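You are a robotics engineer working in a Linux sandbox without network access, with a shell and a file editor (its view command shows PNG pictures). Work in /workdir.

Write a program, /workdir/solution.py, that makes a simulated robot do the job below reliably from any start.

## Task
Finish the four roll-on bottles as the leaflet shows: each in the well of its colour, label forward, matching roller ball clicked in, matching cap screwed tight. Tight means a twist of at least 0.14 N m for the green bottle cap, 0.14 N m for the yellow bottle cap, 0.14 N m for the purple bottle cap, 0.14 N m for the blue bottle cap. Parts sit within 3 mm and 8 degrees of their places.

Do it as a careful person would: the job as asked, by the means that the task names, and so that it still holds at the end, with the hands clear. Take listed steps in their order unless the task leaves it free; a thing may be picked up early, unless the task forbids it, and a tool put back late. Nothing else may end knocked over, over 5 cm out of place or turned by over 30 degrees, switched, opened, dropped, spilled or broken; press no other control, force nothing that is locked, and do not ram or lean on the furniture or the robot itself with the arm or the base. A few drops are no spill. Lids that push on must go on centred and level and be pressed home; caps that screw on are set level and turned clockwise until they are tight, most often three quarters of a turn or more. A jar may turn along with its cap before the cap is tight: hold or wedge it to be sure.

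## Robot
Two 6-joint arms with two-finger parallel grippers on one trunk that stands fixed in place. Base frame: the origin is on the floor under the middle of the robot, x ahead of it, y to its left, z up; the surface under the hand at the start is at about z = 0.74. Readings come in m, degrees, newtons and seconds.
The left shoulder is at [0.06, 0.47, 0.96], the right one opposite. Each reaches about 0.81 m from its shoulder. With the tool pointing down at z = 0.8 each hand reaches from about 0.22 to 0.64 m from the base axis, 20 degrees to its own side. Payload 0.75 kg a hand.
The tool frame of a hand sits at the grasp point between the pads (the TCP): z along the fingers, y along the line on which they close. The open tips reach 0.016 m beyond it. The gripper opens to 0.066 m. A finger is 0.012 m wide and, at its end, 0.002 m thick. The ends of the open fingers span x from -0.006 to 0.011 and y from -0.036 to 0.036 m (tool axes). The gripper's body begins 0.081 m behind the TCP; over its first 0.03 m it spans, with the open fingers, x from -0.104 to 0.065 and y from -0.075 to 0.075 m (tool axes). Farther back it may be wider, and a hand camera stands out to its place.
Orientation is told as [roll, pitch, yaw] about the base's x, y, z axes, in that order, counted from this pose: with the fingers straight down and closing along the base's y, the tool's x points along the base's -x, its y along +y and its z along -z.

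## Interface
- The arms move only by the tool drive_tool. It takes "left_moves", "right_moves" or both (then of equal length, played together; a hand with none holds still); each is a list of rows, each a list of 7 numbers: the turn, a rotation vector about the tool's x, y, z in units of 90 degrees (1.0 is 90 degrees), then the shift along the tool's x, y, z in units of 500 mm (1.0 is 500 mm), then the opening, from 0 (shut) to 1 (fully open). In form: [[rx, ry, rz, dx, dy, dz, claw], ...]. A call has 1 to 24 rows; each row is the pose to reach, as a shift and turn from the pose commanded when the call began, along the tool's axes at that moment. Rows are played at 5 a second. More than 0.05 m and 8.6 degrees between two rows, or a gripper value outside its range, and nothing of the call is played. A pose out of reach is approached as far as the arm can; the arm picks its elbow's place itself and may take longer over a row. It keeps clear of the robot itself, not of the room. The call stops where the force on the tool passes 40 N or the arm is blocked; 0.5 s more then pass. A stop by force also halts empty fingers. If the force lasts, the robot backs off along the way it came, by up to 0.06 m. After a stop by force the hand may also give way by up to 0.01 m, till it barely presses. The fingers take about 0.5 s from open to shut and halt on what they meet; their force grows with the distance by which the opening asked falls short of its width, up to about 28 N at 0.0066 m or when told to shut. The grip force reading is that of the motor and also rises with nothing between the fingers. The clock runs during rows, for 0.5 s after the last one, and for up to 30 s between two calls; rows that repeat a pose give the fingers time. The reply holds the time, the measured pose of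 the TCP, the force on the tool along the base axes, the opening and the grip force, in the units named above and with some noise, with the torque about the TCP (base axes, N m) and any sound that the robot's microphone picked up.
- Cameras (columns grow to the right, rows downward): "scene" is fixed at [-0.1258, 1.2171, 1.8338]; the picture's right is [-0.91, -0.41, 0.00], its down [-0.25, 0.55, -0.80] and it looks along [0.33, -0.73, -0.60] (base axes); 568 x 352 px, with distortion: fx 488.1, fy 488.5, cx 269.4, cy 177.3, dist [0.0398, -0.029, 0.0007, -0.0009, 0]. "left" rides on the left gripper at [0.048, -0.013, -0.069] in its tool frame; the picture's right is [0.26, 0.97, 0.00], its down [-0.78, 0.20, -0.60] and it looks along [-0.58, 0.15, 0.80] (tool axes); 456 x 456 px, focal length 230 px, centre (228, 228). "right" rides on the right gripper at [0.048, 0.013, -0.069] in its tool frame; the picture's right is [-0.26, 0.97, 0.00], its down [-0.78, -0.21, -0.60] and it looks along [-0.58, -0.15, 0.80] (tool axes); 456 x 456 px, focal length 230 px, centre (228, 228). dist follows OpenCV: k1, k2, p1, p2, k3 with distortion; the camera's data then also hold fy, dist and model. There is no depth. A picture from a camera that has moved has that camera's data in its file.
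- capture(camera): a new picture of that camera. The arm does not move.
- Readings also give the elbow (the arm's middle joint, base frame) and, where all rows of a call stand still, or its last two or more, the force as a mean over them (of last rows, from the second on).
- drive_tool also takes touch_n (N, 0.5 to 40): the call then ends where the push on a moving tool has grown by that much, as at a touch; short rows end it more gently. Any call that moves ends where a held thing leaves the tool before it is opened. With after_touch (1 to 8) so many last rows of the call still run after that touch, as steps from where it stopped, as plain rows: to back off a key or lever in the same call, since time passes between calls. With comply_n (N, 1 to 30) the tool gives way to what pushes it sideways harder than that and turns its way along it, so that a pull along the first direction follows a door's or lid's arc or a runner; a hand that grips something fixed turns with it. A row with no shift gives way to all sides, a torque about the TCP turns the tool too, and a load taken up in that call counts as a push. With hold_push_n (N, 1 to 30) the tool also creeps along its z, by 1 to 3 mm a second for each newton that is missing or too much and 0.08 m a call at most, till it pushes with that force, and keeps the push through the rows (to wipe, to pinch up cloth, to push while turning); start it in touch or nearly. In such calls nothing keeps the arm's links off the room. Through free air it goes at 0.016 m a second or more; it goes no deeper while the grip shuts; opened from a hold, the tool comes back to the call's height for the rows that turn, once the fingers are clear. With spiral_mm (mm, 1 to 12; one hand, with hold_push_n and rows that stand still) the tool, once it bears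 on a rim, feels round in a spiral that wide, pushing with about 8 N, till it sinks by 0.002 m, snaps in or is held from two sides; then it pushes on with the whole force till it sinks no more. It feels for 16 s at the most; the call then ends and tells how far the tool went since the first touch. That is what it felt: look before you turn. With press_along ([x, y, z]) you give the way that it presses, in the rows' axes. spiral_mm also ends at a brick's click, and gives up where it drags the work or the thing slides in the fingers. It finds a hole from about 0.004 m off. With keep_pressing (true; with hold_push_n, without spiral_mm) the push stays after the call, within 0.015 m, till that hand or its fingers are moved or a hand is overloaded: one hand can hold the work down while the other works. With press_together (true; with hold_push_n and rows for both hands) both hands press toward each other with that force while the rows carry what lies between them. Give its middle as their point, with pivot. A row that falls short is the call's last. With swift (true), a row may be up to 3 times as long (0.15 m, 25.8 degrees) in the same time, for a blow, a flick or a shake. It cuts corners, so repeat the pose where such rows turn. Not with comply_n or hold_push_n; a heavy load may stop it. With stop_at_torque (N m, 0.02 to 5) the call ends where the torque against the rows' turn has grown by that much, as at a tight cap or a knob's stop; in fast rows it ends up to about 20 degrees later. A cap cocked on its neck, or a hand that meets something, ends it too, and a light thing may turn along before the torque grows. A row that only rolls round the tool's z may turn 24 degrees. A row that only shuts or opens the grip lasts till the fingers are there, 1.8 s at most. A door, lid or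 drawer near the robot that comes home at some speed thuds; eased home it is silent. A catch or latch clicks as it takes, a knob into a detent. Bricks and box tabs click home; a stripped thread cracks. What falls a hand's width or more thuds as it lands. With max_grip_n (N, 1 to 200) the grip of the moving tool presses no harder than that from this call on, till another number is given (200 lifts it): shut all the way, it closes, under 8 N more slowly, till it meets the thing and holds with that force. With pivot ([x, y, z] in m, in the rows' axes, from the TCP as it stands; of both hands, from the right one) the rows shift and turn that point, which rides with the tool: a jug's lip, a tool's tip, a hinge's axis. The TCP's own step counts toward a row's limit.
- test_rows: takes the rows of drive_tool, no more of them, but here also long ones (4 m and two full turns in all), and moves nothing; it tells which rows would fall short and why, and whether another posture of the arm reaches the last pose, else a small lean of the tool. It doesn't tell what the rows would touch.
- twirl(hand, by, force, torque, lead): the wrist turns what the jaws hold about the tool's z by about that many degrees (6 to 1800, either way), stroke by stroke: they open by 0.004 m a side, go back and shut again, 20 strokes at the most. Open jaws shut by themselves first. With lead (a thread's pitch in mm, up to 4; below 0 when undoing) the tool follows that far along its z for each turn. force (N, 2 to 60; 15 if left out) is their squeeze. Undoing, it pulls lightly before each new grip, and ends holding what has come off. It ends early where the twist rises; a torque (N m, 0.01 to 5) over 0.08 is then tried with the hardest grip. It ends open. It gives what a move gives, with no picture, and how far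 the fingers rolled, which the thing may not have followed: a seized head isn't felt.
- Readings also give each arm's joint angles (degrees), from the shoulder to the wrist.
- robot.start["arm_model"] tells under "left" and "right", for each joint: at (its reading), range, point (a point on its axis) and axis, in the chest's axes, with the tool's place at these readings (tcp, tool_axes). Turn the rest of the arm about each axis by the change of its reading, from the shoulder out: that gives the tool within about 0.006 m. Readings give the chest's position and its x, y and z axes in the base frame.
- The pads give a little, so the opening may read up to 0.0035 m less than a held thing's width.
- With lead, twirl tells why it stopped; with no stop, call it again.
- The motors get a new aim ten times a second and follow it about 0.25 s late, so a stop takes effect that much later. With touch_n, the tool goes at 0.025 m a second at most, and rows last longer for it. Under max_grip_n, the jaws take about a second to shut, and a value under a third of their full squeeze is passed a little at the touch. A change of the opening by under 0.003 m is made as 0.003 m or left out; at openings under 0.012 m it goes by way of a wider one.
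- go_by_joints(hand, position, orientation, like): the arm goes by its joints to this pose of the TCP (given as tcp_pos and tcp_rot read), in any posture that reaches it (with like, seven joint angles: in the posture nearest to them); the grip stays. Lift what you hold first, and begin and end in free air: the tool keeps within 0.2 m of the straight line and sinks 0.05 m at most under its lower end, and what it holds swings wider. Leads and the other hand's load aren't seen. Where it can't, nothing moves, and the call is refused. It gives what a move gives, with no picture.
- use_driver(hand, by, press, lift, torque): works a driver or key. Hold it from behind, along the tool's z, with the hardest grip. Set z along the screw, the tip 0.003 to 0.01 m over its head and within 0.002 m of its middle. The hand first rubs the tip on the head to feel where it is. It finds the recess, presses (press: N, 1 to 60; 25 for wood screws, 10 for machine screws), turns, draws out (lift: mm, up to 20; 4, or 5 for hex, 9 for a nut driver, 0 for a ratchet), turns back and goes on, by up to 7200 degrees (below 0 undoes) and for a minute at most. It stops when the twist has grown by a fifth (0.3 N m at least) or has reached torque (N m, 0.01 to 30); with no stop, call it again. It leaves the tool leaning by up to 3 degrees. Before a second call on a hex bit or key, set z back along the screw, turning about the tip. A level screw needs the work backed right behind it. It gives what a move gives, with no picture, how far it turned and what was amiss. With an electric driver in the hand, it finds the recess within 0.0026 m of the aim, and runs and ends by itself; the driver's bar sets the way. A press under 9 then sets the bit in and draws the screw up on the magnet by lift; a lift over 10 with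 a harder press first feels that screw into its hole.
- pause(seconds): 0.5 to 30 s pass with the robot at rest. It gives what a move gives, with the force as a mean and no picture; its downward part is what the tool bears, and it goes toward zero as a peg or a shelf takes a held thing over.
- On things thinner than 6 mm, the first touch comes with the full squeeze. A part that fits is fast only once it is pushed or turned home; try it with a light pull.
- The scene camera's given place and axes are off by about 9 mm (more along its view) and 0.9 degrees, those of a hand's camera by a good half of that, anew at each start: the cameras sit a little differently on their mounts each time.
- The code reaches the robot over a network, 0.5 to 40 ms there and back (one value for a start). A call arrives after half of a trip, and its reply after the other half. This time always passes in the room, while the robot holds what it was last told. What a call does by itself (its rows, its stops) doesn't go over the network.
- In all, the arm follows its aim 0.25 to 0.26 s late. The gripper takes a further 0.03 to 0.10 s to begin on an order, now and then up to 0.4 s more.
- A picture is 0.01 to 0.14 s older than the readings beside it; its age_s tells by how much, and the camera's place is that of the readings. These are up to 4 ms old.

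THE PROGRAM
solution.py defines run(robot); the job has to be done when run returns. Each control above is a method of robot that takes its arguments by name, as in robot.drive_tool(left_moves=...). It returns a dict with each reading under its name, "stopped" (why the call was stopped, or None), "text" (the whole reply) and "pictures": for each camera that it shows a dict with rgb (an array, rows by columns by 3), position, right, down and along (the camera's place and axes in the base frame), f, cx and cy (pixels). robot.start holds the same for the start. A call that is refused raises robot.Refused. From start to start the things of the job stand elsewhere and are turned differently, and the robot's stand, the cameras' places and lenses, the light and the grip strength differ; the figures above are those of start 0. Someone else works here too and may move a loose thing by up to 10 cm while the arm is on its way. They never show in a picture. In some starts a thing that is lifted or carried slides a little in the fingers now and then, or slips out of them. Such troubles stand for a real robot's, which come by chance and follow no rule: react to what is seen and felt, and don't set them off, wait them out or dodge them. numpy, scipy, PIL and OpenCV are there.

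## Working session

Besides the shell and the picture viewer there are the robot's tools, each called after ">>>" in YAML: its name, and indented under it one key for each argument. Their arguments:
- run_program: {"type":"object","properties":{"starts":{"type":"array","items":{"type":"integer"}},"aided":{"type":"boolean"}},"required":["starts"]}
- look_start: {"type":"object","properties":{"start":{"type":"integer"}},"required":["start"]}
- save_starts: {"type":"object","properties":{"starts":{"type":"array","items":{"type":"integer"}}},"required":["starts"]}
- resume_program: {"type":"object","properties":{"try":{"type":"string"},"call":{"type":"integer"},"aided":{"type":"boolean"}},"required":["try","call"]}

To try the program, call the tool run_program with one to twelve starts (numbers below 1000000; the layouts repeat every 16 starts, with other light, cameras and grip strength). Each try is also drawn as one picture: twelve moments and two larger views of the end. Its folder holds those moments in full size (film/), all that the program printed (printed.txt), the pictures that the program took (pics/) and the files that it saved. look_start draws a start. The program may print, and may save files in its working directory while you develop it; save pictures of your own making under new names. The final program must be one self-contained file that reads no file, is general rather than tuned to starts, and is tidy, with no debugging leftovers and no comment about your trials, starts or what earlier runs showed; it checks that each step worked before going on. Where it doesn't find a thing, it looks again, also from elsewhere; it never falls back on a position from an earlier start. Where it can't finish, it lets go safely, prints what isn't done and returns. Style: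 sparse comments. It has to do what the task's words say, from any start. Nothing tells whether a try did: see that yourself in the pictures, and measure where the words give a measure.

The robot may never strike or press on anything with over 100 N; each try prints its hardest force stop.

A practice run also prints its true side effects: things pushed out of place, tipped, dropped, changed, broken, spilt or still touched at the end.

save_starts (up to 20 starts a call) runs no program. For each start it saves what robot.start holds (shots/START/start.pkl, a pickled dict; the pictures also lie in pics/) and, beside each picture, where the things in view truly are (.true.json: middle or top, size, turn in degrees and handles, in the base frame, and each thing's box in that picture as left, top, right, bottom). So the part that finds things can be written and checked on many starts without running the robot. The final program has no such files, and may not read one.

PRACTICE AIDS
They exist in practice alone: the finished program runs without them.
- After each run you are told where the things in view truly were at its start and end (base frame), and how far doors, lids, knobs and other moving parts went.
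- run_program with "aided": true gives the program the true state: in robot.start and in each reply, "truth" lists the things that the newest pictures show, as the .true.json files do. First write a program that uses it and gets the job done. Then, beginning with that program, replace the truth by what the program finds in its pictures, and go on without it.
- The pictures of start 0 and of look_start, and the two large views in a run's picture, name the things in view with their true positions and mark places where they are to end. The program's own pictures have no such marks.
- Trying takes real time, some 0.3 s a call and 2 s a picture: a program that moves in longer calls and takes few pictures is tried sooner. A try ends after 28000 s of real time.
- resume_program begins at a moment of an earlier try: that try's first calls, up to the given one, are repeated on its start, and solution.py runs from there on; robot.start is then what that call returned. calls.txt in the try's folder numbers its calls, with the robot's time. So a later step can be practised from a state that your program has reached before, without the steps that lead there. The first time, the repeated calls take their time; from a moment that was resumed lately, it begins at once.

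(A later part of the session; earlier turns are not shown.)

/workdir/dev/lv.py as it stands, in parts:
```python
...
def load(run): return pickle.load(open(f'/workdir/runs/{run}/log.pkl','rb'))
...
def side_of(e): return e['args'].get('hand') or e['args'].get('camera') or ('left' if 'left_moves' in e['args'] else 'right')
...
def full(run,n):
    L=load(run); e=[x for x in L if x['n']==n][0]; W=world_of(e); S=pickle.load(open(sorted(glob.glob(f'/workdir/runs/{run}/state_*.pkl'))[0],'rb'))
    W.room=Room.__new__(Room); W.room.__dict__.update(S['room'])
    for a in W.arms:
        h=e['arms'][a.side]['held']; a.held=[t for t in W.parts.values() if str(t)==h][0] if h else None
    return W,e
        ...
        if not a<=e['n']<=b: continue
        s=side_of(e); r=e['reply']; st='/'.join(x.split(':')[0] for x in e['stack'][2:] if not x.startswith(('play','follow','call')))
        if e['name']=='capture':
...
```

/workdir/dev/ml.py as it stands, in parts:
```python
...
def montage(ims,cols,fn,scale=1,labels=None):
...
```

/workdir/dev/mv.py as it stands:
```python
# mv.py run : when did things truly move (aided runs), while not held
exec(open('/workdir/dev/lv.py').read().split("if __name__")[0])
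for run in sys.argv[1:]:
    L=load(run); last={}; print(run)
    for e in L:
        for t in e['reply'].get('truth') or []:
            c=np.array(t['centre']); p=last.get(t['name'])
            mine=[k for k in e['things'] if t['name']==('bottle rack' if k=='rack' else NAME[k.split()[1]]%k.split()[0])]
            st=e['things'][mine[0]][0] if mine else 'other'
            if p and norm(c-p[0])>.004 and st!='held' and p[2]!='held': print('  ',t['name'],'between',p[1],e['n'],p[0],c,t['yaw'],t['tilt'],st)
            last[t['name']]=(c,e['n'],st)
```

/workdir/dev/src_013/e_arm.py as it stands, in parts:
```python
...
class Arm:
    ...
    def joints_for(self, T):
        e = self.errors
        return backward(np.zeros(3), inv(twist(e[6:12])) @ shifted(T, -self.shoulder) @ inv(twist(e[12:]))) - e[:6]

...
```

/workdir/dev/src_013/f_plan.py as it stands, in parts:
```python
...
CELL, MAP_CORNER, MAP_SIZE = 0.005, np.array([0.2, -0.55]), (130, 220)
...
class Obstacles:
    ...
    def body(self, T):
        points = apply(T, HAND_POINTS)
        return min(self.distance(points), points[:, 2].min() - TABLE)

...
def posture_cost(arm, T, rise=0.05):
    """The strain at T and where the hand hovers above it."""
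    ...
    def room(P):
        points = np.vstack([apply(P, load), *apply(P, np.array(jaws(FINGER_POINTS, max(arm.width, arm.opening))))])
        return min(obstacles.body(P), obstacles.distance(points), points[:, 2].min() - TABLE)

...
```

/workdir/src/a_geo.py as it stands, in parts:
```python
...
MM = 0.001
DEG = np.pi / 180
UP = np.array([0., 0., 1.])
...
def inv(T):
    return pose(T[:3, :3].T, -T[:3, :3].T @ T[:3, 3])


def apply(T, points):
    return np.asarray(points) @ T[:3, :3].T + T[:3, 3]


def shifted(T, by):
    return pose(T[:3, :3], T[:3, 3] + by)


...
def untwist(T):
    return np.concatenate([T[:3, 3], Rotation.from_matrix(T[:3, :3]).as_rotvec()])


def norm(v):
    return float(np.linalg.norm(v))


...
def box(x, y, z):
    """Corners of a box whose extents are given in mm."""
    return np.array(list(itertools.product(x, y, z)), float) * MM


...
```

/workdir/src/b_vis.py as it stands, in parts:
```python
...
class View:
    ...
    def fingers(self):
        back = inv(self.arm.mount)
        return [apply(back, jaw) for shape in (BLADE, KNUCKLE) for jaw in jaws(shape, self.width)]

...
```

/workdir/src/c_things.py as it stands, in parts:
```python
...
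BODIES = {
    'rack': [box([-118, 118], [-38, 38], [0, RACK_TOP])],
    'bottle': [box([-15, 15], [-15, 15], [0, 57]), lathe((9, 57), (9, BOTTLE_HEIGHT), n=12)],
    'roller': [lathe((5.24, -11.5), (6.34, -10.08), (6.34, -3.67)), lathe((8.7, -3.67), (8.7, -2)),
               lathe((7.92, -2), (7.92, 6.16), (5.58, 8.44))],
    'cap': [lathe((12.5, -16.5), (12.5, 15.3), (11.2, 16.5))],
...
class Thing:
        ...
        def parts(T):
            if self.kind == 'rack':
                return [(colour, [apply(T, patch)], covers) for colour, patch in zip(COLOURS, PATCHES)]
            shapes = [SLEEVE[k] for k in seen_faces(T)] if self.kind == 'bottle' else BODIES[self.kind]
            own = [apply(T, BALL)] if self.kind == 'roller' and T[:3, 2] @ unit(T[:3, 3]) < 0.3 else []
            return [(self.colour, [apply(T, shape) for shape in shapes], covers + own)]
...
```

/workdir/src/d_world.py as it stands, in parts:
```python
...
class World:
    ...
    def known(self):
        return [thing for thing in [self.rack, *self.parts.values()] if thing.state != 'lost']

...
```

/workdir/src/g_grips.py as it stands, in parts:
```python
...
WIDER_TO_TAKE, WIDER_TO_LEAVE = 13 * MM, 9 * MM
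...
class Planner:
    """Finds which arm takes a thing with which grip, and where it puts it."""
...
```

```bash
cd /workdir; sed -i "s#for x in e\['stack'\]\[2:\] if not x.startswith(('play','follow','call'))#for x in e['stack'][2:] if not x.startswith(('play','follow','call','work','g:','attempt','body'))#" dev/lv.py; python3 dev/lv.py 016_start35 545 590 | cut -c1-150 | grep -v "travel"; python3 dev/mv.py 016_start35 | cut -c1-150 | head -20
```

```text
545 LOOK left set_cap/inspect/from_front/look_at/look
548 LOOK right set_cap/insert/fetch/examine/look_at/look
551 LOOK right set_cap/insert/fetch/take/look
552 r set_cap/insert/fetch/take/move 3 t885 p [ 615.4 -200.9   40.3] err [-0.3  0.5 -0.2] 0.2 F [1.  0.9 2.3] Tz -0.13 w38.1 g0 
553 LOOK right set_cap/insert/fetch/take/look
554 r set_cap/insert/fetch/take/move 3 t886 p [ 615.1 -201.    27.3] err [-0.6  0.4  0.8] 0.2 F [-5.6 -4.2  3.3] Tz -0.09 w38.1 g0 
555 r set_cap/insert/fetch/take/move 2 t887 p [ 615.7 -201.3   19.8] err [-0.   0.1  1.3] 0.1 F [-5.6 -3.4  1.7] Tz -0.01 w38.1 g0 
556 r set_cap/insert/fetch/take/open_to 1 t888 p [ 617.1 -200.6   20. ] err [1.3 0.8 1.4] 0.6 F [-1.8 -1.4  1.4] Tz -0.09 w23.3 g31 
557 r set_cap/insert/fetch/take/move 3 t889 p [ 615.5 -203.    58.1] err [-0.2 -1.6 -0.5] 0.3 F [ 7.   4.2 -3.7] Tz 0.07 w23.3 g31 
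558 LOOK right set_cap/insert/fetch/take/look
560 LOOK right set_cap/insert/fetch/put_down/look
561 r set_cap/insert/fetch/put_down/move 3 t892 p [425.3  -1.4  30.2] err [-1.2 -0.5 -1.1] 0.4 F [-3.1 -4.6  2. ] Tz -0.12 w23.3 g31 
562 r set_cap/insert/fetch/put_down/move 3 t894 p [427.   -0.1  19.7] err [0.6 0.8 1.4] 0.4 F [-2.8 -3.7  3.1] Tz -0.08 w23.3 g31 
563 r set_cap/insert/fetch/put_down/let_go/open_to 1 t894 p [427.2   0.7  20. ] err [0.8 1.6 1.7] 0.6 F [-2.8 -4.3  2.1] Tz -0.01 w34.3 g0 
564 r set_cap/insert/fetch/put_down/let_go/move 4 t896 p [427.   -0.2  68.9] err [ 0.1 -0.3 -0.9] 0.4 F [ 0.4 -0.4 -2.8] Tz 0.07 w34.3 g0 
569 LOOK left set_cap/insert/fetch/take/look
570 l set_cap/insert/fetch/take/move 3 t911 p [438.7  -0.9  36.5] err [10.2 -5.  -0.8] 3.2 F [-1.3  0.7  2.1] Tz 0.03 w37.6 g0 
571 LOOK left set_cap/insert/fetch/take/look
572 l set_cap/insert/fetch/take/move 4 t912 p [436.6  -5.8  33.4] err [ 8.2 -9.9 10.1] 1.7 F [-2.6  5.4  2.2] Tz 0.08 w37.6 g0 
573 l set_cap/insert/fetch/take/move 5 t914 p [439.1  -9.4  32.7] err [ 10.6 -13.5  17.4] 2.8 F [-3.5  6.8  2.8] Tz -0.07 w37.6 g0 
574 l set_cap/insert/fetch/take/open_to 1 t914 p [439.5 -13.8  37.8] err [ 11.1 -17.9  22.6] 3.4 F [-0.4  0.5  4. ] Tz -0.04 w0.0 g24 
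575 l set_cap/insert/fetch/take/open_to 3 t916 p [439.3 -13.6  37.3] err [ 10.8 -17.7  22.1] 3.4 F [-0.2  0.6  1. ] Tz -0.09 w38.1 g0 
576 l set_cap/insert/fetch/take/move 4 t917 p [437.   -7.3  81.8] err [  8.5 -11.4  16.6] 2.6 F [ 4.2 -6.8 -2.9] Tz -0.06 w38.1 g0 
578 LOOK left set_cap/insert/fetch/take/look
582 LOOK right set_cap/insert/fetch/examine/look_at/look
586 LOOK left set_cap/insert/fetch/take/look
587 l set_cap/insert/fetch/take/move 3 t943 p [439.3 -18.5  36.5] err [11.  -6.7 -0.8] 3.2 F [-4.4  7.3  1.7] Tz 0.07 w38.1 g0 
588 LOOK left set_cap/insert/fetch/take/look
589 l set_cap/insert/fetch/take/move 5 t945 p [440.7 -24.2  40. ] err [ 12.4 -12.3  16.7] 2.8 F [-2.   5.3  2.1] Tz 0.10 w38.1 g0 
590 l set_cap/insert/fetch/take/move 4 t946 p [440.1 -27.9  37.6] err [ 11.7 -16.1  22.3] 3.1 F [-2.9  5.7  5.3] Tz 0.12 w38.1 g0 
016_start35
   purple roller ball insert between 55 56 [ 0.51 -0.08  0.75] [ 0.51 -0.08  0.75] 82.0 95 loose
   purple roller ball insert between 337 338 [ 0.37 -0.01  0.75] [ 0.45 -0.02  0.75] -81.0 95 loose
   green roller ball insert between 514 515 [0.54 0.24 0.83] [0.55 0.25 0.83] 175.0 4 fitted
   green bottle cap between 514 515 [0.54 0.24 0.83] [0.55 0.25 0.83] -146.0 4 fitted
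   green roll-on bottle between 515 516 [0.54 0.24 0.79] [0.55 0.24 0.79] -89.0 12 fitted
   yellow roll-on bottle between 515 516 [0.54 0.19 0.79] [0.55 0.19 0.79] -89.0 7 fitted
   purple roll-on bottle between 515 516 [0.54 0.14 0.79] [0.55 0.14 0.79] -89.0 7 fitted
   blue roll-on bottle between 515 516 [0.55 0.08 0.79] [0.55 0.08 0.79] -89.0 7 fitted
   green roller ball insert between 515 516 [0.55 0.25 0.83] [0.56 0.24 0.83] 175.0 12 fitted
   green bottle cap between 515 516 [0.55 0.25 0.83] [0.56 0.24 0.83] -145.0 12 fitted
   yellow roller ball insert between 515 516 [0.54 0.19 0.83] [0.55 0.19 0.83] -138.0 7 fitted
   purple roller ball insert between 515 516 [0.54 0.14 0.83] [0.56 0.14 0.83] -162.0 7 fitted
   green bottle cap between 518 519 [0.56 0.24 0.83] [0.56 0.25 0.83] -146.0 10 fitted
   green roll-on bottle between 519 520 [0.55 0.25 0.79] [0.54 0.24 0.79] -89.0 0 fitted
   yellow roll-on bottle between 519 520 [0.55 0.19 0.79] [0.54 0.19 0.79] -89.0 0 fitted
   purple roll-on bottle between 519 520 [0.55 0.14 0.79] [0.54 0.14 0.79] -89.0 0 fitted
   green roller ball insert between 519 520 [0.56 0.25 0.83] [0.54 0.24 0.83] 175.0 0 fitted
   green bottle cap between 519 520 [0.56 0.25 0.83] [0.54 0.24 0.82] -146.0 0 fitted
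   yellow roller ball insert between 519 520 [0.55 0.19 0.83] [0.54 0.19 0.83] -138.0 0 fitted
```

```bash
cd /workdir && python3 dev/lv.py 016_start35 515 570 | cut -c1-150 | sed 's/set_cap\///' | grep -v "LOOK\|screw 14\|^5[56][0-4] r"; python3 - <<'E'
import pickle
L=pickle.load(open('/workdir/runs/016_start35/log.pkl','rb'))
for e in L:
    if e['name']=='go_by_joints': print(e['n'],e['args']['hand'],[round(x,4) for x in e['args']['position']],e['reply'][e['args']['hand']+'_tcp_pos'],e['reply']['text'].splitlines()[-1][:200])
E
```

```text
517 r screw 0 t813 p [ 266.2 -449.4  280.4] err [-3.7  0.4  0.4] 0.3 F [-0.3  0.7 -0.1] Tz -0.01 w34.1 g0 
518 l recover/move 2 t814 p [544.8 242.5 100.4] err [-0.  -0.4 -0. ] 0.1 F [ 0.8 -0.3  2.7] Tz -0.01 w0.0 g25 
519 l recover/open_to 3 t816 p [542.8 239.5 100. ] err [-2.  -3.4 -0.4] 0.3 F [ 0.7 -1.4  1.9] Tz 0.03 w10.1 g1 
520 l recover/move 7 t818 p [541.5 239.6 147.1] err [-1.2 -0.1 -2.9] 0.2 F [ 1.3 -0.5 -3.6] Tz -0.01 w9.9 g0 
521 l screw/travel/regain_step 0 t819 p [542.8 238.9 150.8] err [ 0.1 -0.8  0.8] 0.1 F [-0.4  0.6 -2.5] Tz 0.00 w9.9 g0 
522 l screw/travel 14 t822 p [544.3 253.4 127.3] err [-0.7  0.5 -1.2] 0.4 F [ 0.  -0.7  2.4] Tz -0.01 w38.1 g0 
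523 l screw/move 2 t823 p [544.9 253.3 112.7] err [-0.   0.5 -0.8] 0.2 F [ 1.2 -1.3  2. ] Tz 0.02 w38.1 g0 
524 l screw/move 3 t824 p [544.6 251.9  98.3] err [-0.4 -1.  -0.2] 0.2 F [ 1.  -0.9  2.7] Tz 0.03 w38.1 g0 
525 l screw/open_to 1 t825 p [544.5 251.9  97.9] err [-0.5 -1.  -0.6] 0.2 F [-2.1  0.6  4.1] Tz 0.00 w24.0 g31 
529 r screw 0 t834 p [ 266.2 -449.4  280.4] err [-3.7  0.4  0.4] 0.3 F [ 0.4 -0.4  0.1] Tz 0.01 w34.1 g0 
530 l recover/move 2 t835 p [552.9 243.3 103.1] err [ 0.2 -0.2  0.1] 0.0 F [ 2.6 -0.4 -0.7] Tz 0.03 w0.0 g24 
531 l recover/open_to 3 t837 p [553.5 244.4 103.3] err [0.8 0.9 0.3] 0.1 F [ 0.5 -0.8 -1.6] Tz 0.02 w9.9 g0 
532 l recover/move 7 t839 p [551.1 244.8 151.2] err [-2.3  0.2 -2.1] 0.9 F [ 0.6 -0.6 -3.4] Tz 0.02 w9.9 g0 
533 l screw/travel/regain_step 0 t840 p [552.4 244.6 153.6] err [-1.1  0.   0.3] 0.4 F [ 1.3 -1.  -2.3] Tz 0.03 w9.9 g0 
534 l screw/travel 20 t844 p [544.7 252.3 127.5] err [-0.3 -0.6 -1. ] 0.0 F [0.5 0.9 1.3] Tz -0.02 w38.1 g0 
535 l screw/move 2 t845 p [545.  252.3 114.5] err [ 0.1 -0.5  1. ] 0.1 F [ 1.3 -0.3  1.9] Tz -0.04 w38.1 g0 
536 l screw/move 3 t846 p [545.2 252.6  97.2] err [ 0.2 -0.3 -1.3] 0.1 F [ 0.7 -0.7  2. ] Tz -0.02 w38.1 g0 
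537 l screw/open_to 1 t847 p [545.1 252.8  97. ] err [ 0.1 -0.1 -1.5] 0.1 F [ 2.3 -1.   4.6] Tz -0.04 w23.8 g31 
541 l screw/open_to 1 t859 p [545.6 246.6  96.5] err [ 0.  -0.3 -1. ] 2.9 F [ 3.3 -2.6 -0.3] Tz -0.02 w37.6 g0 
542 l screw/move 3 t860 p [546.3 246.2 135.7] err [ 0.8 -0.6 -0.8] 2.9 F [ 1.1 -0.4 -2.9] Tz -0.05 w37.6 g0 
543 l inspect/from_front/look_at/travel 24 t866 p [514.1 252.9 151.4] err [ 0.6 -3.1 27.3] 3.5 F [ 0.4 -0.4  1.5] Tz 0.07 w65.8 g0 
544 l inspect/from_front/look_at/travel 3 t867 p [511.2 253.4 122.5] err [-2.3 -2.6 -1.6] 3.3 F [ 0.3 -0.9  1.2] Tz 0.10 w65.8 g0 
546 l ert/fetch/examine/look_at/travel/park/travel 16 t871 p [263.4 433.6 284.6] err [ -6.5 -16.6   4.6] 3.3 F [ 4.3 -0.5  0.6] Tz 0.00 w65.8 g0 
547 r insert/fetch/examine/look_at/travel 16 t875 p [ 610.9 -210.2   48.5] err [-0.2  2.  -0.7] 0.4 F [-5.4 -3.1  2.7] Tz -0.10 w66.0 g0 
549 r insert/fetch/take/travel 24 t881 p [ 614.3 -203.8  120.2] err [-0.9 -3.  51.9] 29.7 F [-5.6 -3.   0.2] Tz 0.01 w66.0 g0 
555 r insert/fetch/take/move 2 t887 p [ 615.7 -201.3   19.8] err [-0.   0.1  1.3] 0.1 F [-5.6 -3.4  1.7] Tz -0.01 w38.1 g0 
556 r insert/fetch/take/open_to 1 t888 p [ 617.1 -200.6   20. ] err [1.3 0.8 1.4] 0.6 F [-1.8 -1.4  1.4] Tz -0.09 w23.3 g31 
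557 r insert/fetch/take/move 3 t889 p [ 615.5 -203.    58.1] err [-0.2 -1.6 -0.5] 0.3 F [ 7.   4.2 -3.7] Tz 0.07 w23.3 g31 
559 r insert/fetch/put_down/travel 9 t891 p [422.5   1.   59.4] err [-3.9  1.8 -0. ] 0.5 F [ 3.4  6.5 -3.4] Tz -0.08 w23.3 g31 
565 r insert/fetch/take/travel/park/travel 24 t902 p [ 301.1 -440.   278.1] err [31.2  9.8 -1.9] 12.6 F [3.6 0.5 1. ] Tz 0.02 w34.3 g0 
566 r insert/fetch/take/travel/park/travel 4 t903 p [ 268.1 -449.8  280.9] err [-1.8  0.   0.9] 0.1 F [2.3 0.7 1.2] Tz 0.02 w34.3 g0 
567 l insert/fetch/take/travel 24 t908 p [460.9  38.9  93.5] err [32.  37.6 28.4] 17.6 F [-4.   6.8  1.5] Tz 0.12 w65.8 g0 
568 l insert/fetch/take/travel 4 t910 p [440.7  -5.2  64.6] err [11.8 -6.5 -0.4] 3.2 F [-2.8  5.   1. ] Tz 0.10 w65.8 g0 
570 l insert/fetch/take/move 3 t911 p [438.7  -0.9  36.5] err [10.2 -5.  -0.8] 3.2 F [-1.3  0.7  2.1] Tz 0.03 w37.6 g0 
1 left [0.2715, 0.4499, 1.0234] [0.2732, 0.449, 1.0207] chest axes: [[1.0, 0.0001, 0.0], [-0.0001, 1.0, 0.0], [0.0, 0.0, 1.0]]
2 right [0.2715, -0.4499, 1.0234] [0.2715, -0.4482, 1.021] chest axes: [[1.0, -0.0001, 0.0], [0.0001, 1.0, 0.0], [0.0, 0.0, 1.0]]
521 left [0.5435, 0.2324, 0.9159] [0.5394, 0.2354, 0.8926] chest axes: [[1.0, 0.0, 0.0], [0.0, 1.0, 0.0], [0.0, 0.0, 1.0]]
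533 left [0.5549, 0.24, 0.9196] [0.5487, 0.2415, 0.8954] chest axes: [[1.0, 0.0, 0.0], [0.0, 1.0, 0.0], [0.0, 0.0, 1.0]]
920 left [0.555, 0.1397, 0.9302] [0.5526, 0.1416, 0.9026] stops so far: 1, the hardest at 46 N
```

```bash
cd /workdir && python3 dev/lv.py 016_start35 538 541 | cut -c1-150; python3 - <<'E'
import pickle,glob,collections,re
C=collections.Counter(); ex={}
for f in sorted(glob.glob('/workdir/runs/016*/log.pkl')):
    L=pickle.load(open(f,'rb'))
    for e in L:
        for l in e['reply']['text'].splitlines():
            if not l.startswith(('left_','right_','chest','time_s','left joints','right joints')):
                k=re.sub(r'-?\d+(\.\d+)?','N',l)[:230]; C[k]+=1; ex.setdefault(k,[]).append((f[-10:-8],e['n']))
for k,v in C.most_common(): print(v,k,ex[k][:4])
E
python3 dev/lv.py 016_start35 905 922 | cut -c1-170 | sed 's/set_cap\///'
```

```text
538 l set_cap/screw 14 t851 p [549.1 253.6  96.9] err [ 1.5  2.  -0.6] 2.7 F [-4.9  1.7  0.4] Tz 0.39 w23.8 g31 
539 l set_cap/screw 14 t854 p [549.  248.2  96.7] err [ 1.1 -0.4 -0.8] 2.3 F [ 5.6 -3.9  8. ] Tz 0.39 w23.8 g31 
540 l set_cap/screw 14 t857 p [545.2 246.6  96.6] err [-0.3 -0.3 -0.9] 2.5 F [ 5.5 -2.3 -2.6] Tz 0.39 w23.8 g31 
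541 l set_cap/screw/open_to 1 t859 p [545.6 246.6  96.5] err [ 0.  -0.3 -1. ] 2.9 F [ 3.3 -2.6 -0.3] Tz -0.02 w37.6 g0 
986 taken [('32', 4), ('32', 6), ('32', 8), ('32', 10)]
135 stops so far: N, the hardest at N N [('35', 915), ('35', 916), ('35', 917), ('35', 918)]
47 stopped in row N (left hand): the held thing left the tool; the commanded pose is now the measured one [('32', 462), ('32', 475), ('32', 488), ('32', 499)]
31 heard: snap [('32', 260), ('32', 307), ('32', 350), ('32', 381)]
20 stopped in row N (right hand): the held thing left the tool; the commanded pose is now the measured one [('33', 619), ('33', 629), ('33', 640), ('33', 650)]
2 left hand out of reach, approached as far as the arm can: row N (row N: the arm can't take that pose from this posture; short by N m and N degrees) [('35', 541), ('35', 1059)]
1 left hand out of reach, approached as far as the arm can: row N (row N: joint N at its end (N is at the shoulder); short by N m and N degrees) [('35', 879)]
1 stopped in row N (left hand): the force on the tool passed its limit at N N (the readings are from after the stop); the commanded pose is now the measured one [('35', 915)]
905 l insert/sink/move 2 t1335 p [542.5 139.2  95.5] err [-0.6  0.  -1.3] 0.3 F [-4.6  3.4 -1.5] Tz -0.09 w23.1 g32 
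906 l insert/sink/move 3 t1336 p [544.4 138.2  93. ] err [ 1.4 -1.  -0.3] 0.7 F [-7.3  4.7  8.8] Tz 0.18 w23.1 g31 
907 l leave/move 2 t1337 p [545.7 137.7  92.9] err [ 1.3 -0.7 -0.1] 0.5 F [-7.3  7.6 11.1] Tz 0.04 w23.1 g31 
908 l leave/let_go/open_to 1 t1338 p [544.7 138.2  85. ] err [ 0.4 -0.2 -8. ] 0.5 F [-1.4  0.9  1.1] Tz 0.06 w34.1 g0 
909 l leave/let_go/move 4 t1340 p [544.5 139.1 133.4] err [-1.1  1.2 -9.5] 0.9 F [ 1.6  0.2 -3.1] Tz -0.09 w34.1 g0 
910 l inspect/from_front/look_at/travel 24 t1345 p [528.1 153.7 144.8] err [12.2  7.7 15.7] 35.9 F [-2.2  1.8  0. ] Tz -0.04 w66.0 g0 
911 l inspect/from_front/look_at/travel 11 t1348 p [517.9 155.7  94.2] err [  1.9   9.8 -34.9] 2.9 F [-0.2 -1.1  1.5] Tz 0.12 w66.0 g0 
912 LOOK left inspect/from_front/look_at/look
913 l screw/travel 19 t1353 p [556.9 144.5 123.1] err [  6.2   4.8 -10.4] 1.2 F [-1.  -1.2 20.7] Tz -0.09 w37.4 g0 
914 l screw/move 2 t1354 p [557.8 144.  123.2] err [7.  4.4 4.7] 1.4 F [-0.6  0.7 19.6] Tz -0.16 w37.4 g0 
915 l screw/move 4 t1355 p [559.7 142.2 123.9] err [ 9.   2.6 20.4] 2.0 F [-7.2  5.3 -1.6] Tz 0.00 w38.1 g0 stopped in row 4 (left hand): the force on the tool pa
916 r screw/move 0 t1356 p [ 266.5 -451.2  280.3] err [-3.4 -1.4  0.3] 0.4 F [ 0.4 -0.1  0.8] Tz 0.01 w34.5 g0 
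917 l recover/move 2 t1357 p [559.9 142.1 124.2] err [ 0.2 -0.2  0.1] 0.0 F [-7.4  5.4  0. ] Tz -0.01 w38.1 g0 
918 l recover/open_to 3 t1359 p [560.  142.1 124.2] err [ 0.3 -0.2  0.1] 0.0 F [-4.3  2.9 -0.2] Tz -0.01 w47.1 g0 
919 l recover/move 6 t1360 p [555.8 144.7 154.8] err [ 0.  -0.4 -5.2] 0.4 F [ 1.   0.6 -3.6] Tz -0.02 w47.1 g0 
920 l screw/travel/regain_step 0 t1361 p [556.5 144.8 160.9] err [ 0.7 -0.3  0.9] 0.1 F [ 4.3 -3.4 -1.6] Tz -0.02 w47.1 g0 
921 l screw/travel 4 t1363 p [550.5 138.3 129.4] err [-0.2 -1.3 -4.1] 0.5 F [-7.9  5.6  0.4] Tz -0.01 w38.1 g0 
922 l screw/move 2 t1364 p [549.8 138.4 117.9] err [-0.9 -1.3 -0.6] 0.3 F [11.3 -7.7 -1.3] Tz 0.02 w38.1 g0 
```

```bash
cd /workdir && cat > dev/t35.py <<'E'
exec(open('/workdir/dev/lv.py').read().split("if __name__")[0])
np.set_printoptions(precision=3)
W,e=full(sys.argv[1],int(sys.argv[2])); t=W.parts[sys.argv[3],sys.argv[4]]
print(t.place,t.yaw/DEG,[(T[:3,3],h) for T,h in W.room.boxes])
P=Planner(W,t); rows=[]
for (arm,g),c in zip(P.ways,P.takes):
    tool=g.T@inv(g.grasp); pc=posture_cost(arm,tool); q=arm.joints_for(tool)/DEG
    if q[2]>22: rows.append((pc,arm.side,g.family,round(g.cost,1),q.round(),(arm.joints_for(shifted(tool,.05*UP))/DEG).round(),round(P.around.body(tool)/MM,1),round(P.around.fingers(tool,g.width+WIDER_TO_TAKE)/MM,1),c))
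for r in sorted(rows,key=lambda r:r[0])[:14]: print(*r)
print(len(rows))
E
python3 dev/t35.py 016_start33 139 bottle yellow; python3 dev/t35.py 013_start1 70 bottle yellow
```

```text
[0.673 0.225 0.74 ] -40.445484828907674 [(array([0. , 0. , 0.6]), array([0.19 , 0.7  , 0.235])), (array([ 0.752, -0.47 ,  0.861]), array([0.075, 0.09 , 0.14 ])), (array([ 0.752, -0.103,  0.861]), array([0.075, 0.223, 0.14 ])), (array([ 0.917, -0.048,  0.861]), array([0.075, 0.188, 0.14 ]))]
0.0568372695654271 left (0, 30) 0.2 [-18.  58.  54. -20.  40.  35.] [-18.  53.  52. -18.  46.  33.] 34.0 -5.0 inf
0.15566897958903844 left (0, 35) 0.4 [-17.  55.  60. -27.  32.  42.] [-17.  50.  60. -24.  37.  38.] 34.0 -5.0 inf
0.24715082015208123 left (2, -30) 2.2 [ -18.   57.   55.  -20.   40. -145.] [ -18.   53.   54.  -18.   45. -147.] 45.9 -5.0 inf
0.27335484748898553 left (2, -35) 2.4 [ -17.   55.   61.  -27.   32. -138.] [ -17.   50.   61.  -24.   37. -141.] 45.9 -5.0 inf
0.731064555859632 left (0, 40) 0.5 [-17.  54.  66. -38.  25.  52.] [-17.  49.  65. -32.  30.  47.] 38.0 -5.0 inf
0.7356414530585758 left (2, -40) 2.5 [ -17.   54.   66.  -38.   25. -127.] [ -17.   49.   66.  -33.   30. -133.] 41.4 -5.0 inf
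0.744857761976856 left (0, 25) 0.1 [-18.  61.  45. -15.  49.  30.] [-18.  57.  43. -14.  55.  28.] 33.7 -5.0 inf
0.853723418078564 left (2, -25) 2.1 [ -18.   61.   47.  -15.   49. -150.] [ -18.   57.   45.  -14.   55. -151.] 43.0 -5.0 inf
1.429471181566685 left (2, -45) 2.6 [ -16.   53.   71.  -54.   20. -111.] [ -16.   48.   71.  -45.   24. -121.] 30.6 -5.0 inf
1.4367052553980206 left (0, 45) 0.6 [-16.  53.  70. -54.  20.  69.] [-16.  47.  70. -45.  24.  59.] 41.0 -5.0 inf
1.5040083017039843 left (0, 60) 1.0 [ -15.   54.   78. -117.   22.  131.] [ -15.   48.   80. -106.   21.  120.] 17.9 -5.0 inf
1.764234895090699 left (0, 55) 0.9 [-15.  53.  76. -99.  19. 114.] [-15.  47.  77. -85.  19.  99.] 26.2 -5.0 inf
1.8426736914771822 left (2, -50) 2.8 [-16.  53.  74. -76.  18. -90.] [ -16.   47.   75.  -63.   20. -103.] 17.1 -5.0 inf
1.8566511211576953 left (0, 50) 0.8 [-16.  53.  74. -76.  18.  91.] [-16.  47.  74. -63.  20.  77.] 34.5 -5.0 inf
16
[0.672 0.228 0.74 ] -40.239992398884176 [(array([0. , 0. , 0.6]), array([0.19 , 0.7  , 0.235])), (array([ 0.752, -0.468,  0.861]), array([0.075, 0.093, 0.14 ])), (array([ 0.752, -0.098,  0.861]), array([0.075, 0.223, 0.14 ])), (array([ 0.902, -0.483,  0.861]), array([0.075, 0.078, 0.14 ])), (array([ 0.897, -0.04 ,  0.861]), array([0.075, 0.18 , 0.14 ]))]
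0.023874923728789705 left (0, 30) 0.2 [-18.  57.  54. -20.  40.  35.] [-18.  53.  53. -18.  45.  33.] 51.3 70.3 0.2738749237287897
0.17501332295176736 left (0, 35) 0.4 [-17.  55.  61. -27.  32.  42.] [-17.  50.  60. -24.  37.  38.] 59.0 74.0 0.5500133229517674
0.2109948958191451 left (2, -30) 2.2 [ -17.   57.   56.  -20.   39. -144.] [ -17.   52.   55.  -19.   44. -147.] 68.8 72.9 2.460994895819145
0.3007836936712885 left (2, -35) 2.4 [ -17.   55.   62.  -28.   31. -137.] [ -17.   50.   62.  -25.   36. -141.] 57.3 69.5 2.6757836936712884
0.5739961809362518 left (0, 25) 0.1 [-18.  60.  46. -15.  49.  30.] [-18.  57.  44. -14.  55.  29.] 43.5 66.0 0.6989961809362518
0.6592859099657804 left (2, -25) 2.1 [ -18.   60.   48.  -15.   48. -149.] [ -18.   56.   47.  -14.   54. -151.] 64.2 71.2 2.7842859099657806
0.7669696543732654 left (0, 40) 0.5 [-17.  53.  67. -38.  25.  53.] [-17.  48.  66. -33.  30.  47.] 51.0 71.7 1.2669696543732654
0.7992243092848197 left (2, -40) 2.5 [ -16.   53.   67.  -39.   25. -126.] [ -16.   48.   67.  -33.   29. -132.] 44.0 66.0 3.2992243092848197
1.4778282326289915 left (0, 45) 0.6 [-16.  53.  71. -54.  20.  69.] [-16.  47.  71. -45.  24.  59.] 42.8 68.3 2.1028282326289913
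1.4842102720340156 left (2, -45) 2.6 [ -16.   53.   71.  -55.   20. -109.] [ -16.   47.   72.  -46.   23. -119.] 30.6 62.9 4.109210272034016
1.517787916879021 left (0, 60) 1.0 [ -15.   54.   79. -117.   22.  132.] [ -15.   47.   80. -106.   21.  120.] 17.9 60.3 2.5696217582173255
1.7854883905849697 left (0, 55) 0.9 [ -15.   53.   77. -100.   19.  114.] [-15.  47.  78. -86.  19. 100.] 26.2 62.4 2.6604883905849697
1.8535762893669576 left (2, -50) 2.8 [-15.  53.  75. -78.  18. -87.] [ -15.   47.   75.  -65.   20. -101.] 17.1 60.1 4.687210980240369
1.886920775978778 left (0, 50) 0.8 [-16.  52.  74. -76.  18.  91.] [-16.  46.  75. -63.  20.  77.] 34.5 65.2 2.636920775978778
16
```

View /workdir/runs/016_start33/film.png

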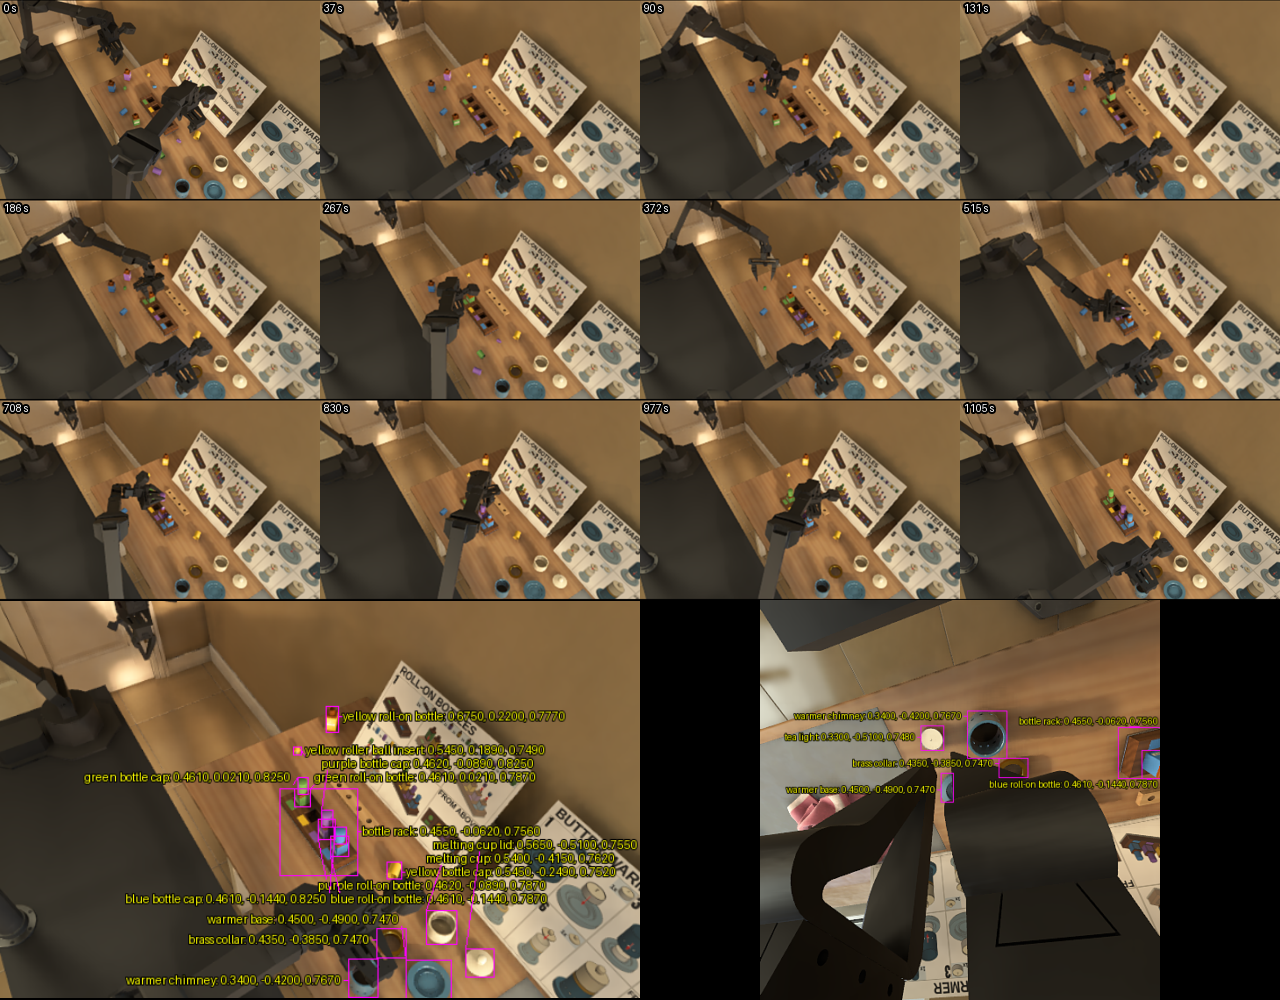

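```bash
cd /workdir && cat > dev/t36.py <<'E'
exec(open('/workdir/dev/lv.py').read().split("if __name__")[0])
ims=[]
for run in sys.argv[1:]:
    W,e=full(run,49); k=3
    im=np.where(W.room.gap[...,None]<0,[60,60,60],[230,230,230]).astype('u1'); im=cv2.resize(im,None,fx=k,fy=k,interpolation=cv2.INTER_NEAREST)
    px=lambda P: np.round(((P[:,:2]-MAP_CORNER)/CELL+.5)*k).astype(np.int32)[:,::-1].copy()
    for t in W.known(): cv2.polylines(im,[cv2.convexHull(px(apply(t.T,np.vstack(BODIES[t.kind]))))],True,(255,0,0))
    for T,h in W.room.boxes[1:]: cv2.polylines(im,[cv2.convexHull(px(apply(T,box(*[[-a,a] for a in h/MM]))))],True,(0,0,255))
    ims.append(im[::-1,::-1].copy())
montage(ims,2,'v/a.png',1,sys.argv[1:])
E
python3 dev/t36.py $(cd runs; ls -d 016*)
```

```text
(no output)
```

View /workdir/v/a.png

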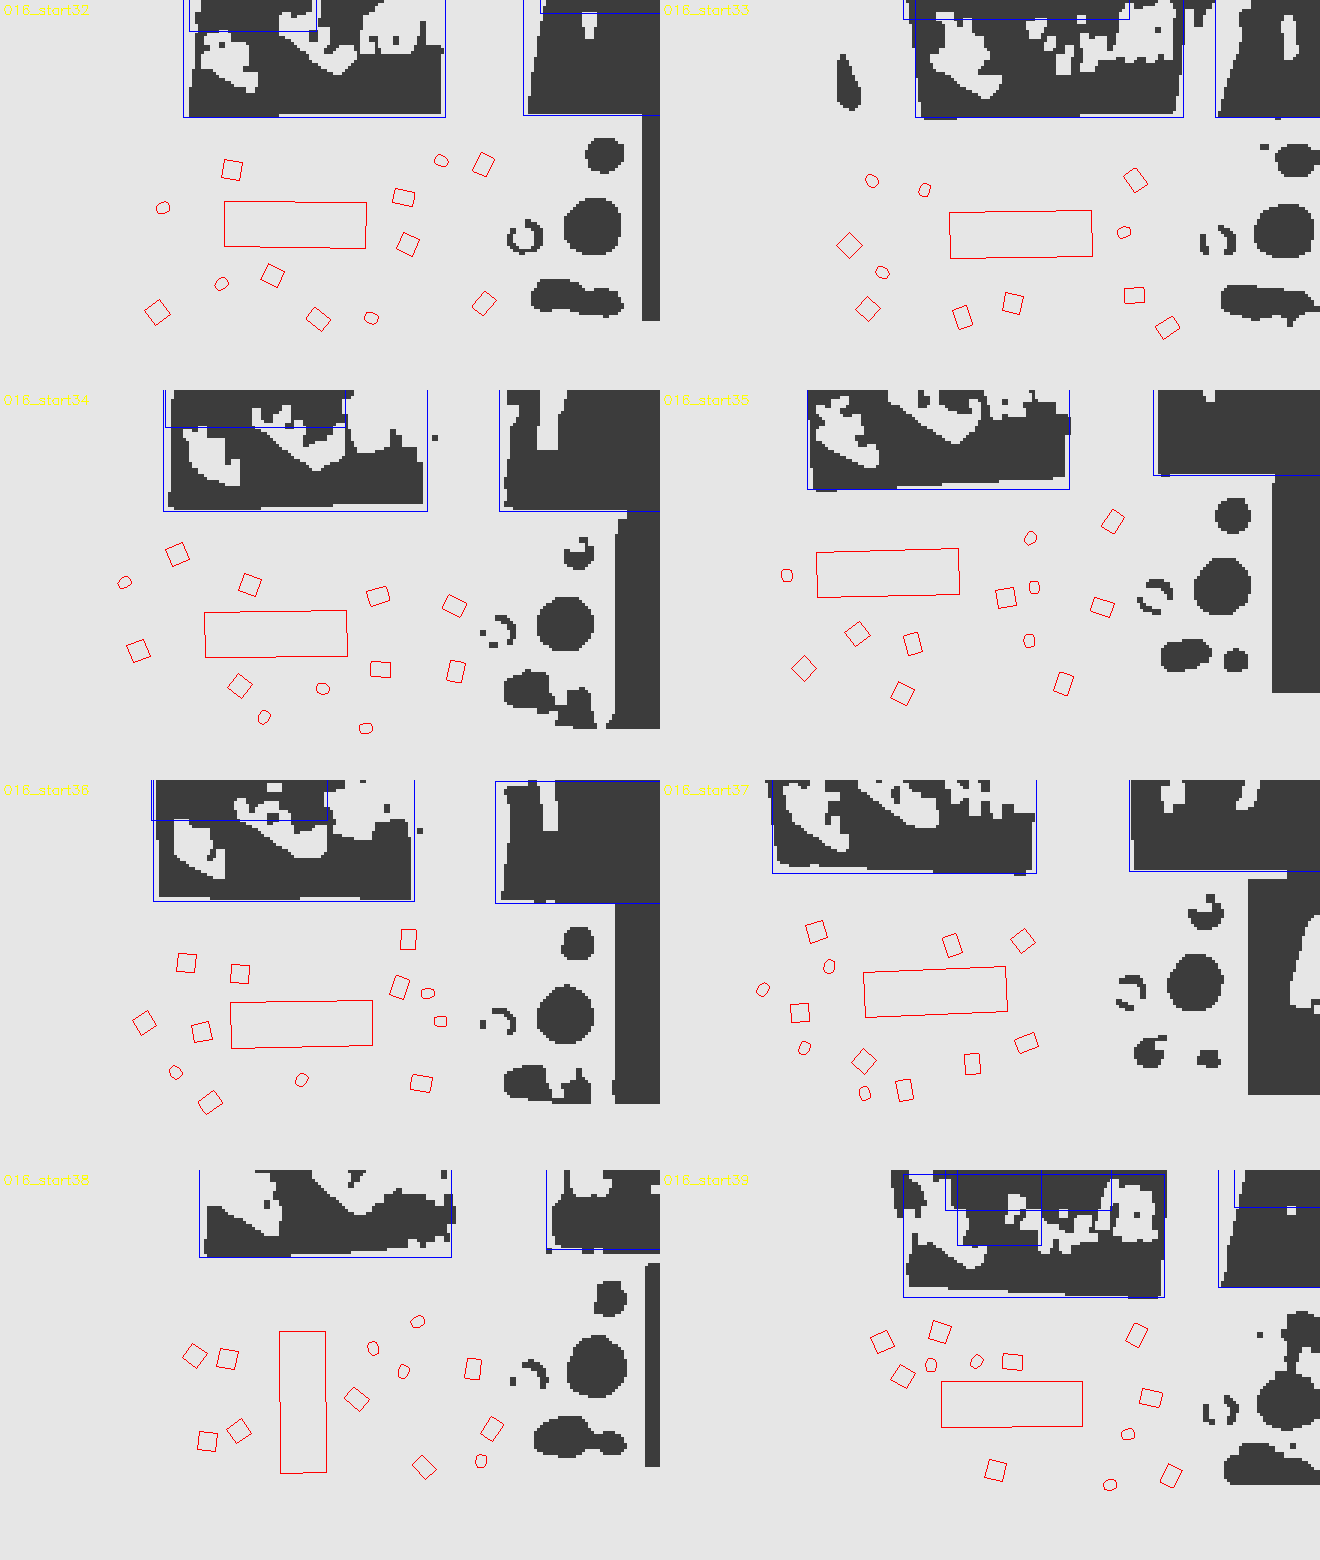

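```bash
cd /workdir && cat > dev/sm.py <<'E'
# sm.py runs : one line per part: takes, put-downs, hovers, wiggles, presses, in-hand slides
exec(open('/workdir/dev/lv.py').read().split("if __name__")[0])
np.set_printoptions(precision=1)
for run in sys.argv[1:]:
    L=load(run); out=''; lastg={}; laststep=None
    for i,e in enumerate(L):
        st=[x.split(':')[0] for x in e['stack']]; s=side_of(e); d=e['arms'][s]; nx=L[min(i+1,len(L)-1)]['arms'][s]; S='/'.join(st)
        step=[x for x in st if x.startswith(('set_','make_room','recover'))][:1]
        if step!=laststep and step: out+=' '+{'set_bottle':'B','set_roller':'R','set_cap':'C','make_room':'M','recover':'REC'}[step[0]]+':'
        laststep=step
        if e['name']=='capture':
            if 'find' in st: out+='f'
            elif 'examine' in st: out+='e'
            elif 'measure_rack' in st: out+='K'
            elif 'hover' in st: out+='h'
            elif 'put_down' in st: out+='d'
            elif 'inspect' in st: out+='i '
            if d['held'] and nx['held'] and ('hover' in st or 'put_down' in st):
                x=untwist(nx['grasp']@inv(d['grasp'])); p=norm((nx['grasp']-d['grasp'])[:3,3])/MM; a=norm(x[3:])/DEG
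                if p>1.5 or a>2.5: out+='<#%d %.1fmm %.0fd>'%(e['n'],p,a)
        elif 'take/open_to' in S and e['args'][s+'_moves'][0][6]==0: out+='T' if e['reply'][s+'_gripper_width']>.01 else 'miss'
        elif 'wiggle' in st: out+='w'
        elif 'press' in st: out+='P' if 'snap' in e['reply']['text'] else 'p'
        if e['reply'].get('stopped') and 'screw' not in st: out+='[STOP#%d]'%e['n']
        if 'out of reach' in e['reply']['text']: out+='[reach#%d]'%e['n']
    print(run[-2:] if 0 else run,out)
E
python3 dev/sm.py $(cd runs; ls -d 016*)
```

```text
016_start32  B:Thi TdThi Thi TdThwhi  R:Td<#232 1.6mm 0d>ThPi TdThPi i TdThPi i Th<#369 2.1mm 0d>Pi i  C:eThi  REC: C: REC: C: REC: C: REC: C: REC: C:eThi Ki i eThi i eTdThi i 
016_start33 fffff B:Thwhwhwhwi  REC: B:eeTdThi TdThi  R:ThPi i TdThPi i ThPi i  C:eThi i eThi i eThi  REC: C: REC: C: REC: C: REC: C: REC:
016_start34  B:eThi Thwi Thwi Thwi  R:ThpPi i Th<#223 3.9mm 0d>Pi i ThPi i ThPi  C:eTdThi  REC: C: REC: C: REC: C: REC: C:i eThi Ki  REC: C: REC: C: REC: C:i eThi  REC: C: REC: C: REC: C: REC: C: REC: C:ThKhi i 
016_start35  B:TdThi i eThi Thwi eThi  R:TdTh<#222 3.0mm 0d>KhKhKhKhK REC:d<#253 3.0mm 0d> R:ThPi i Th<#300 2.3mm 0d>Pi i TdffTdThPi i ThPi i  C:eTdThi  REC: C: REC: C:[reach#541]i eTdmissemissmissemissmiss REC: C:missmissmissmissmissmissfffeTd REC: C:missemissmissmissemissmiss REC: C:ffe REC: C:eTdmissmissmissmissfemissmiss REC:[reach#879] C:Thi  REC: C:i eTdeThi [reach#1059]i 
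016_start36  B:Thi Thwi Thi Thwhwhwhi  R:ThPi i TdThPi i ThPi i TdThPi  C:TdThi  REC: C: REC: C: REC: C: REC: C: REC: C:eTdThi Ki  REC: C: REC: C: REC: C: REC: C: REC: C:eThi Ki i TdThi  REC: C: REC: C: REC: C: REC: C: REC:
016_start37  M:Td B:eThwhi eTdThi eThi Thwhwi  R:ThpPi TdThPi ThPi ThPi  C:Thi  REC: C: REC: C: REC: C: REC: C: REC: C:eThi Ki  REC: C: REC: C:i TdThi i eTdThi i 
016_start38  B:Thwhi eThi Thi eeThwi  R:TdThPi Td<#262 2.3mm 0d>ThPi ThPi ThPi  C:eThi i eTdThi  REC: C: REC: C: REC: C: REC: C: REC: C:eThi Ki i eThi  REC: C:i 
016_start39  M:TdTd<#76 4.0mm 0d> B:fThi Thwi TdThi eTdThi  R:ThPi i TdThwhwhPi i ThPi ThPi i  C:TdTh<#446 4.1mm 0d>wi  REC: C: REC: C: REC: C: REC: C: REC: C:eThKhi i eThi  REC: C: REC: C: REC: C: REC: C: REC: C:Thi  REC: C: REC: C: REC: C: REC: C: REC:
```

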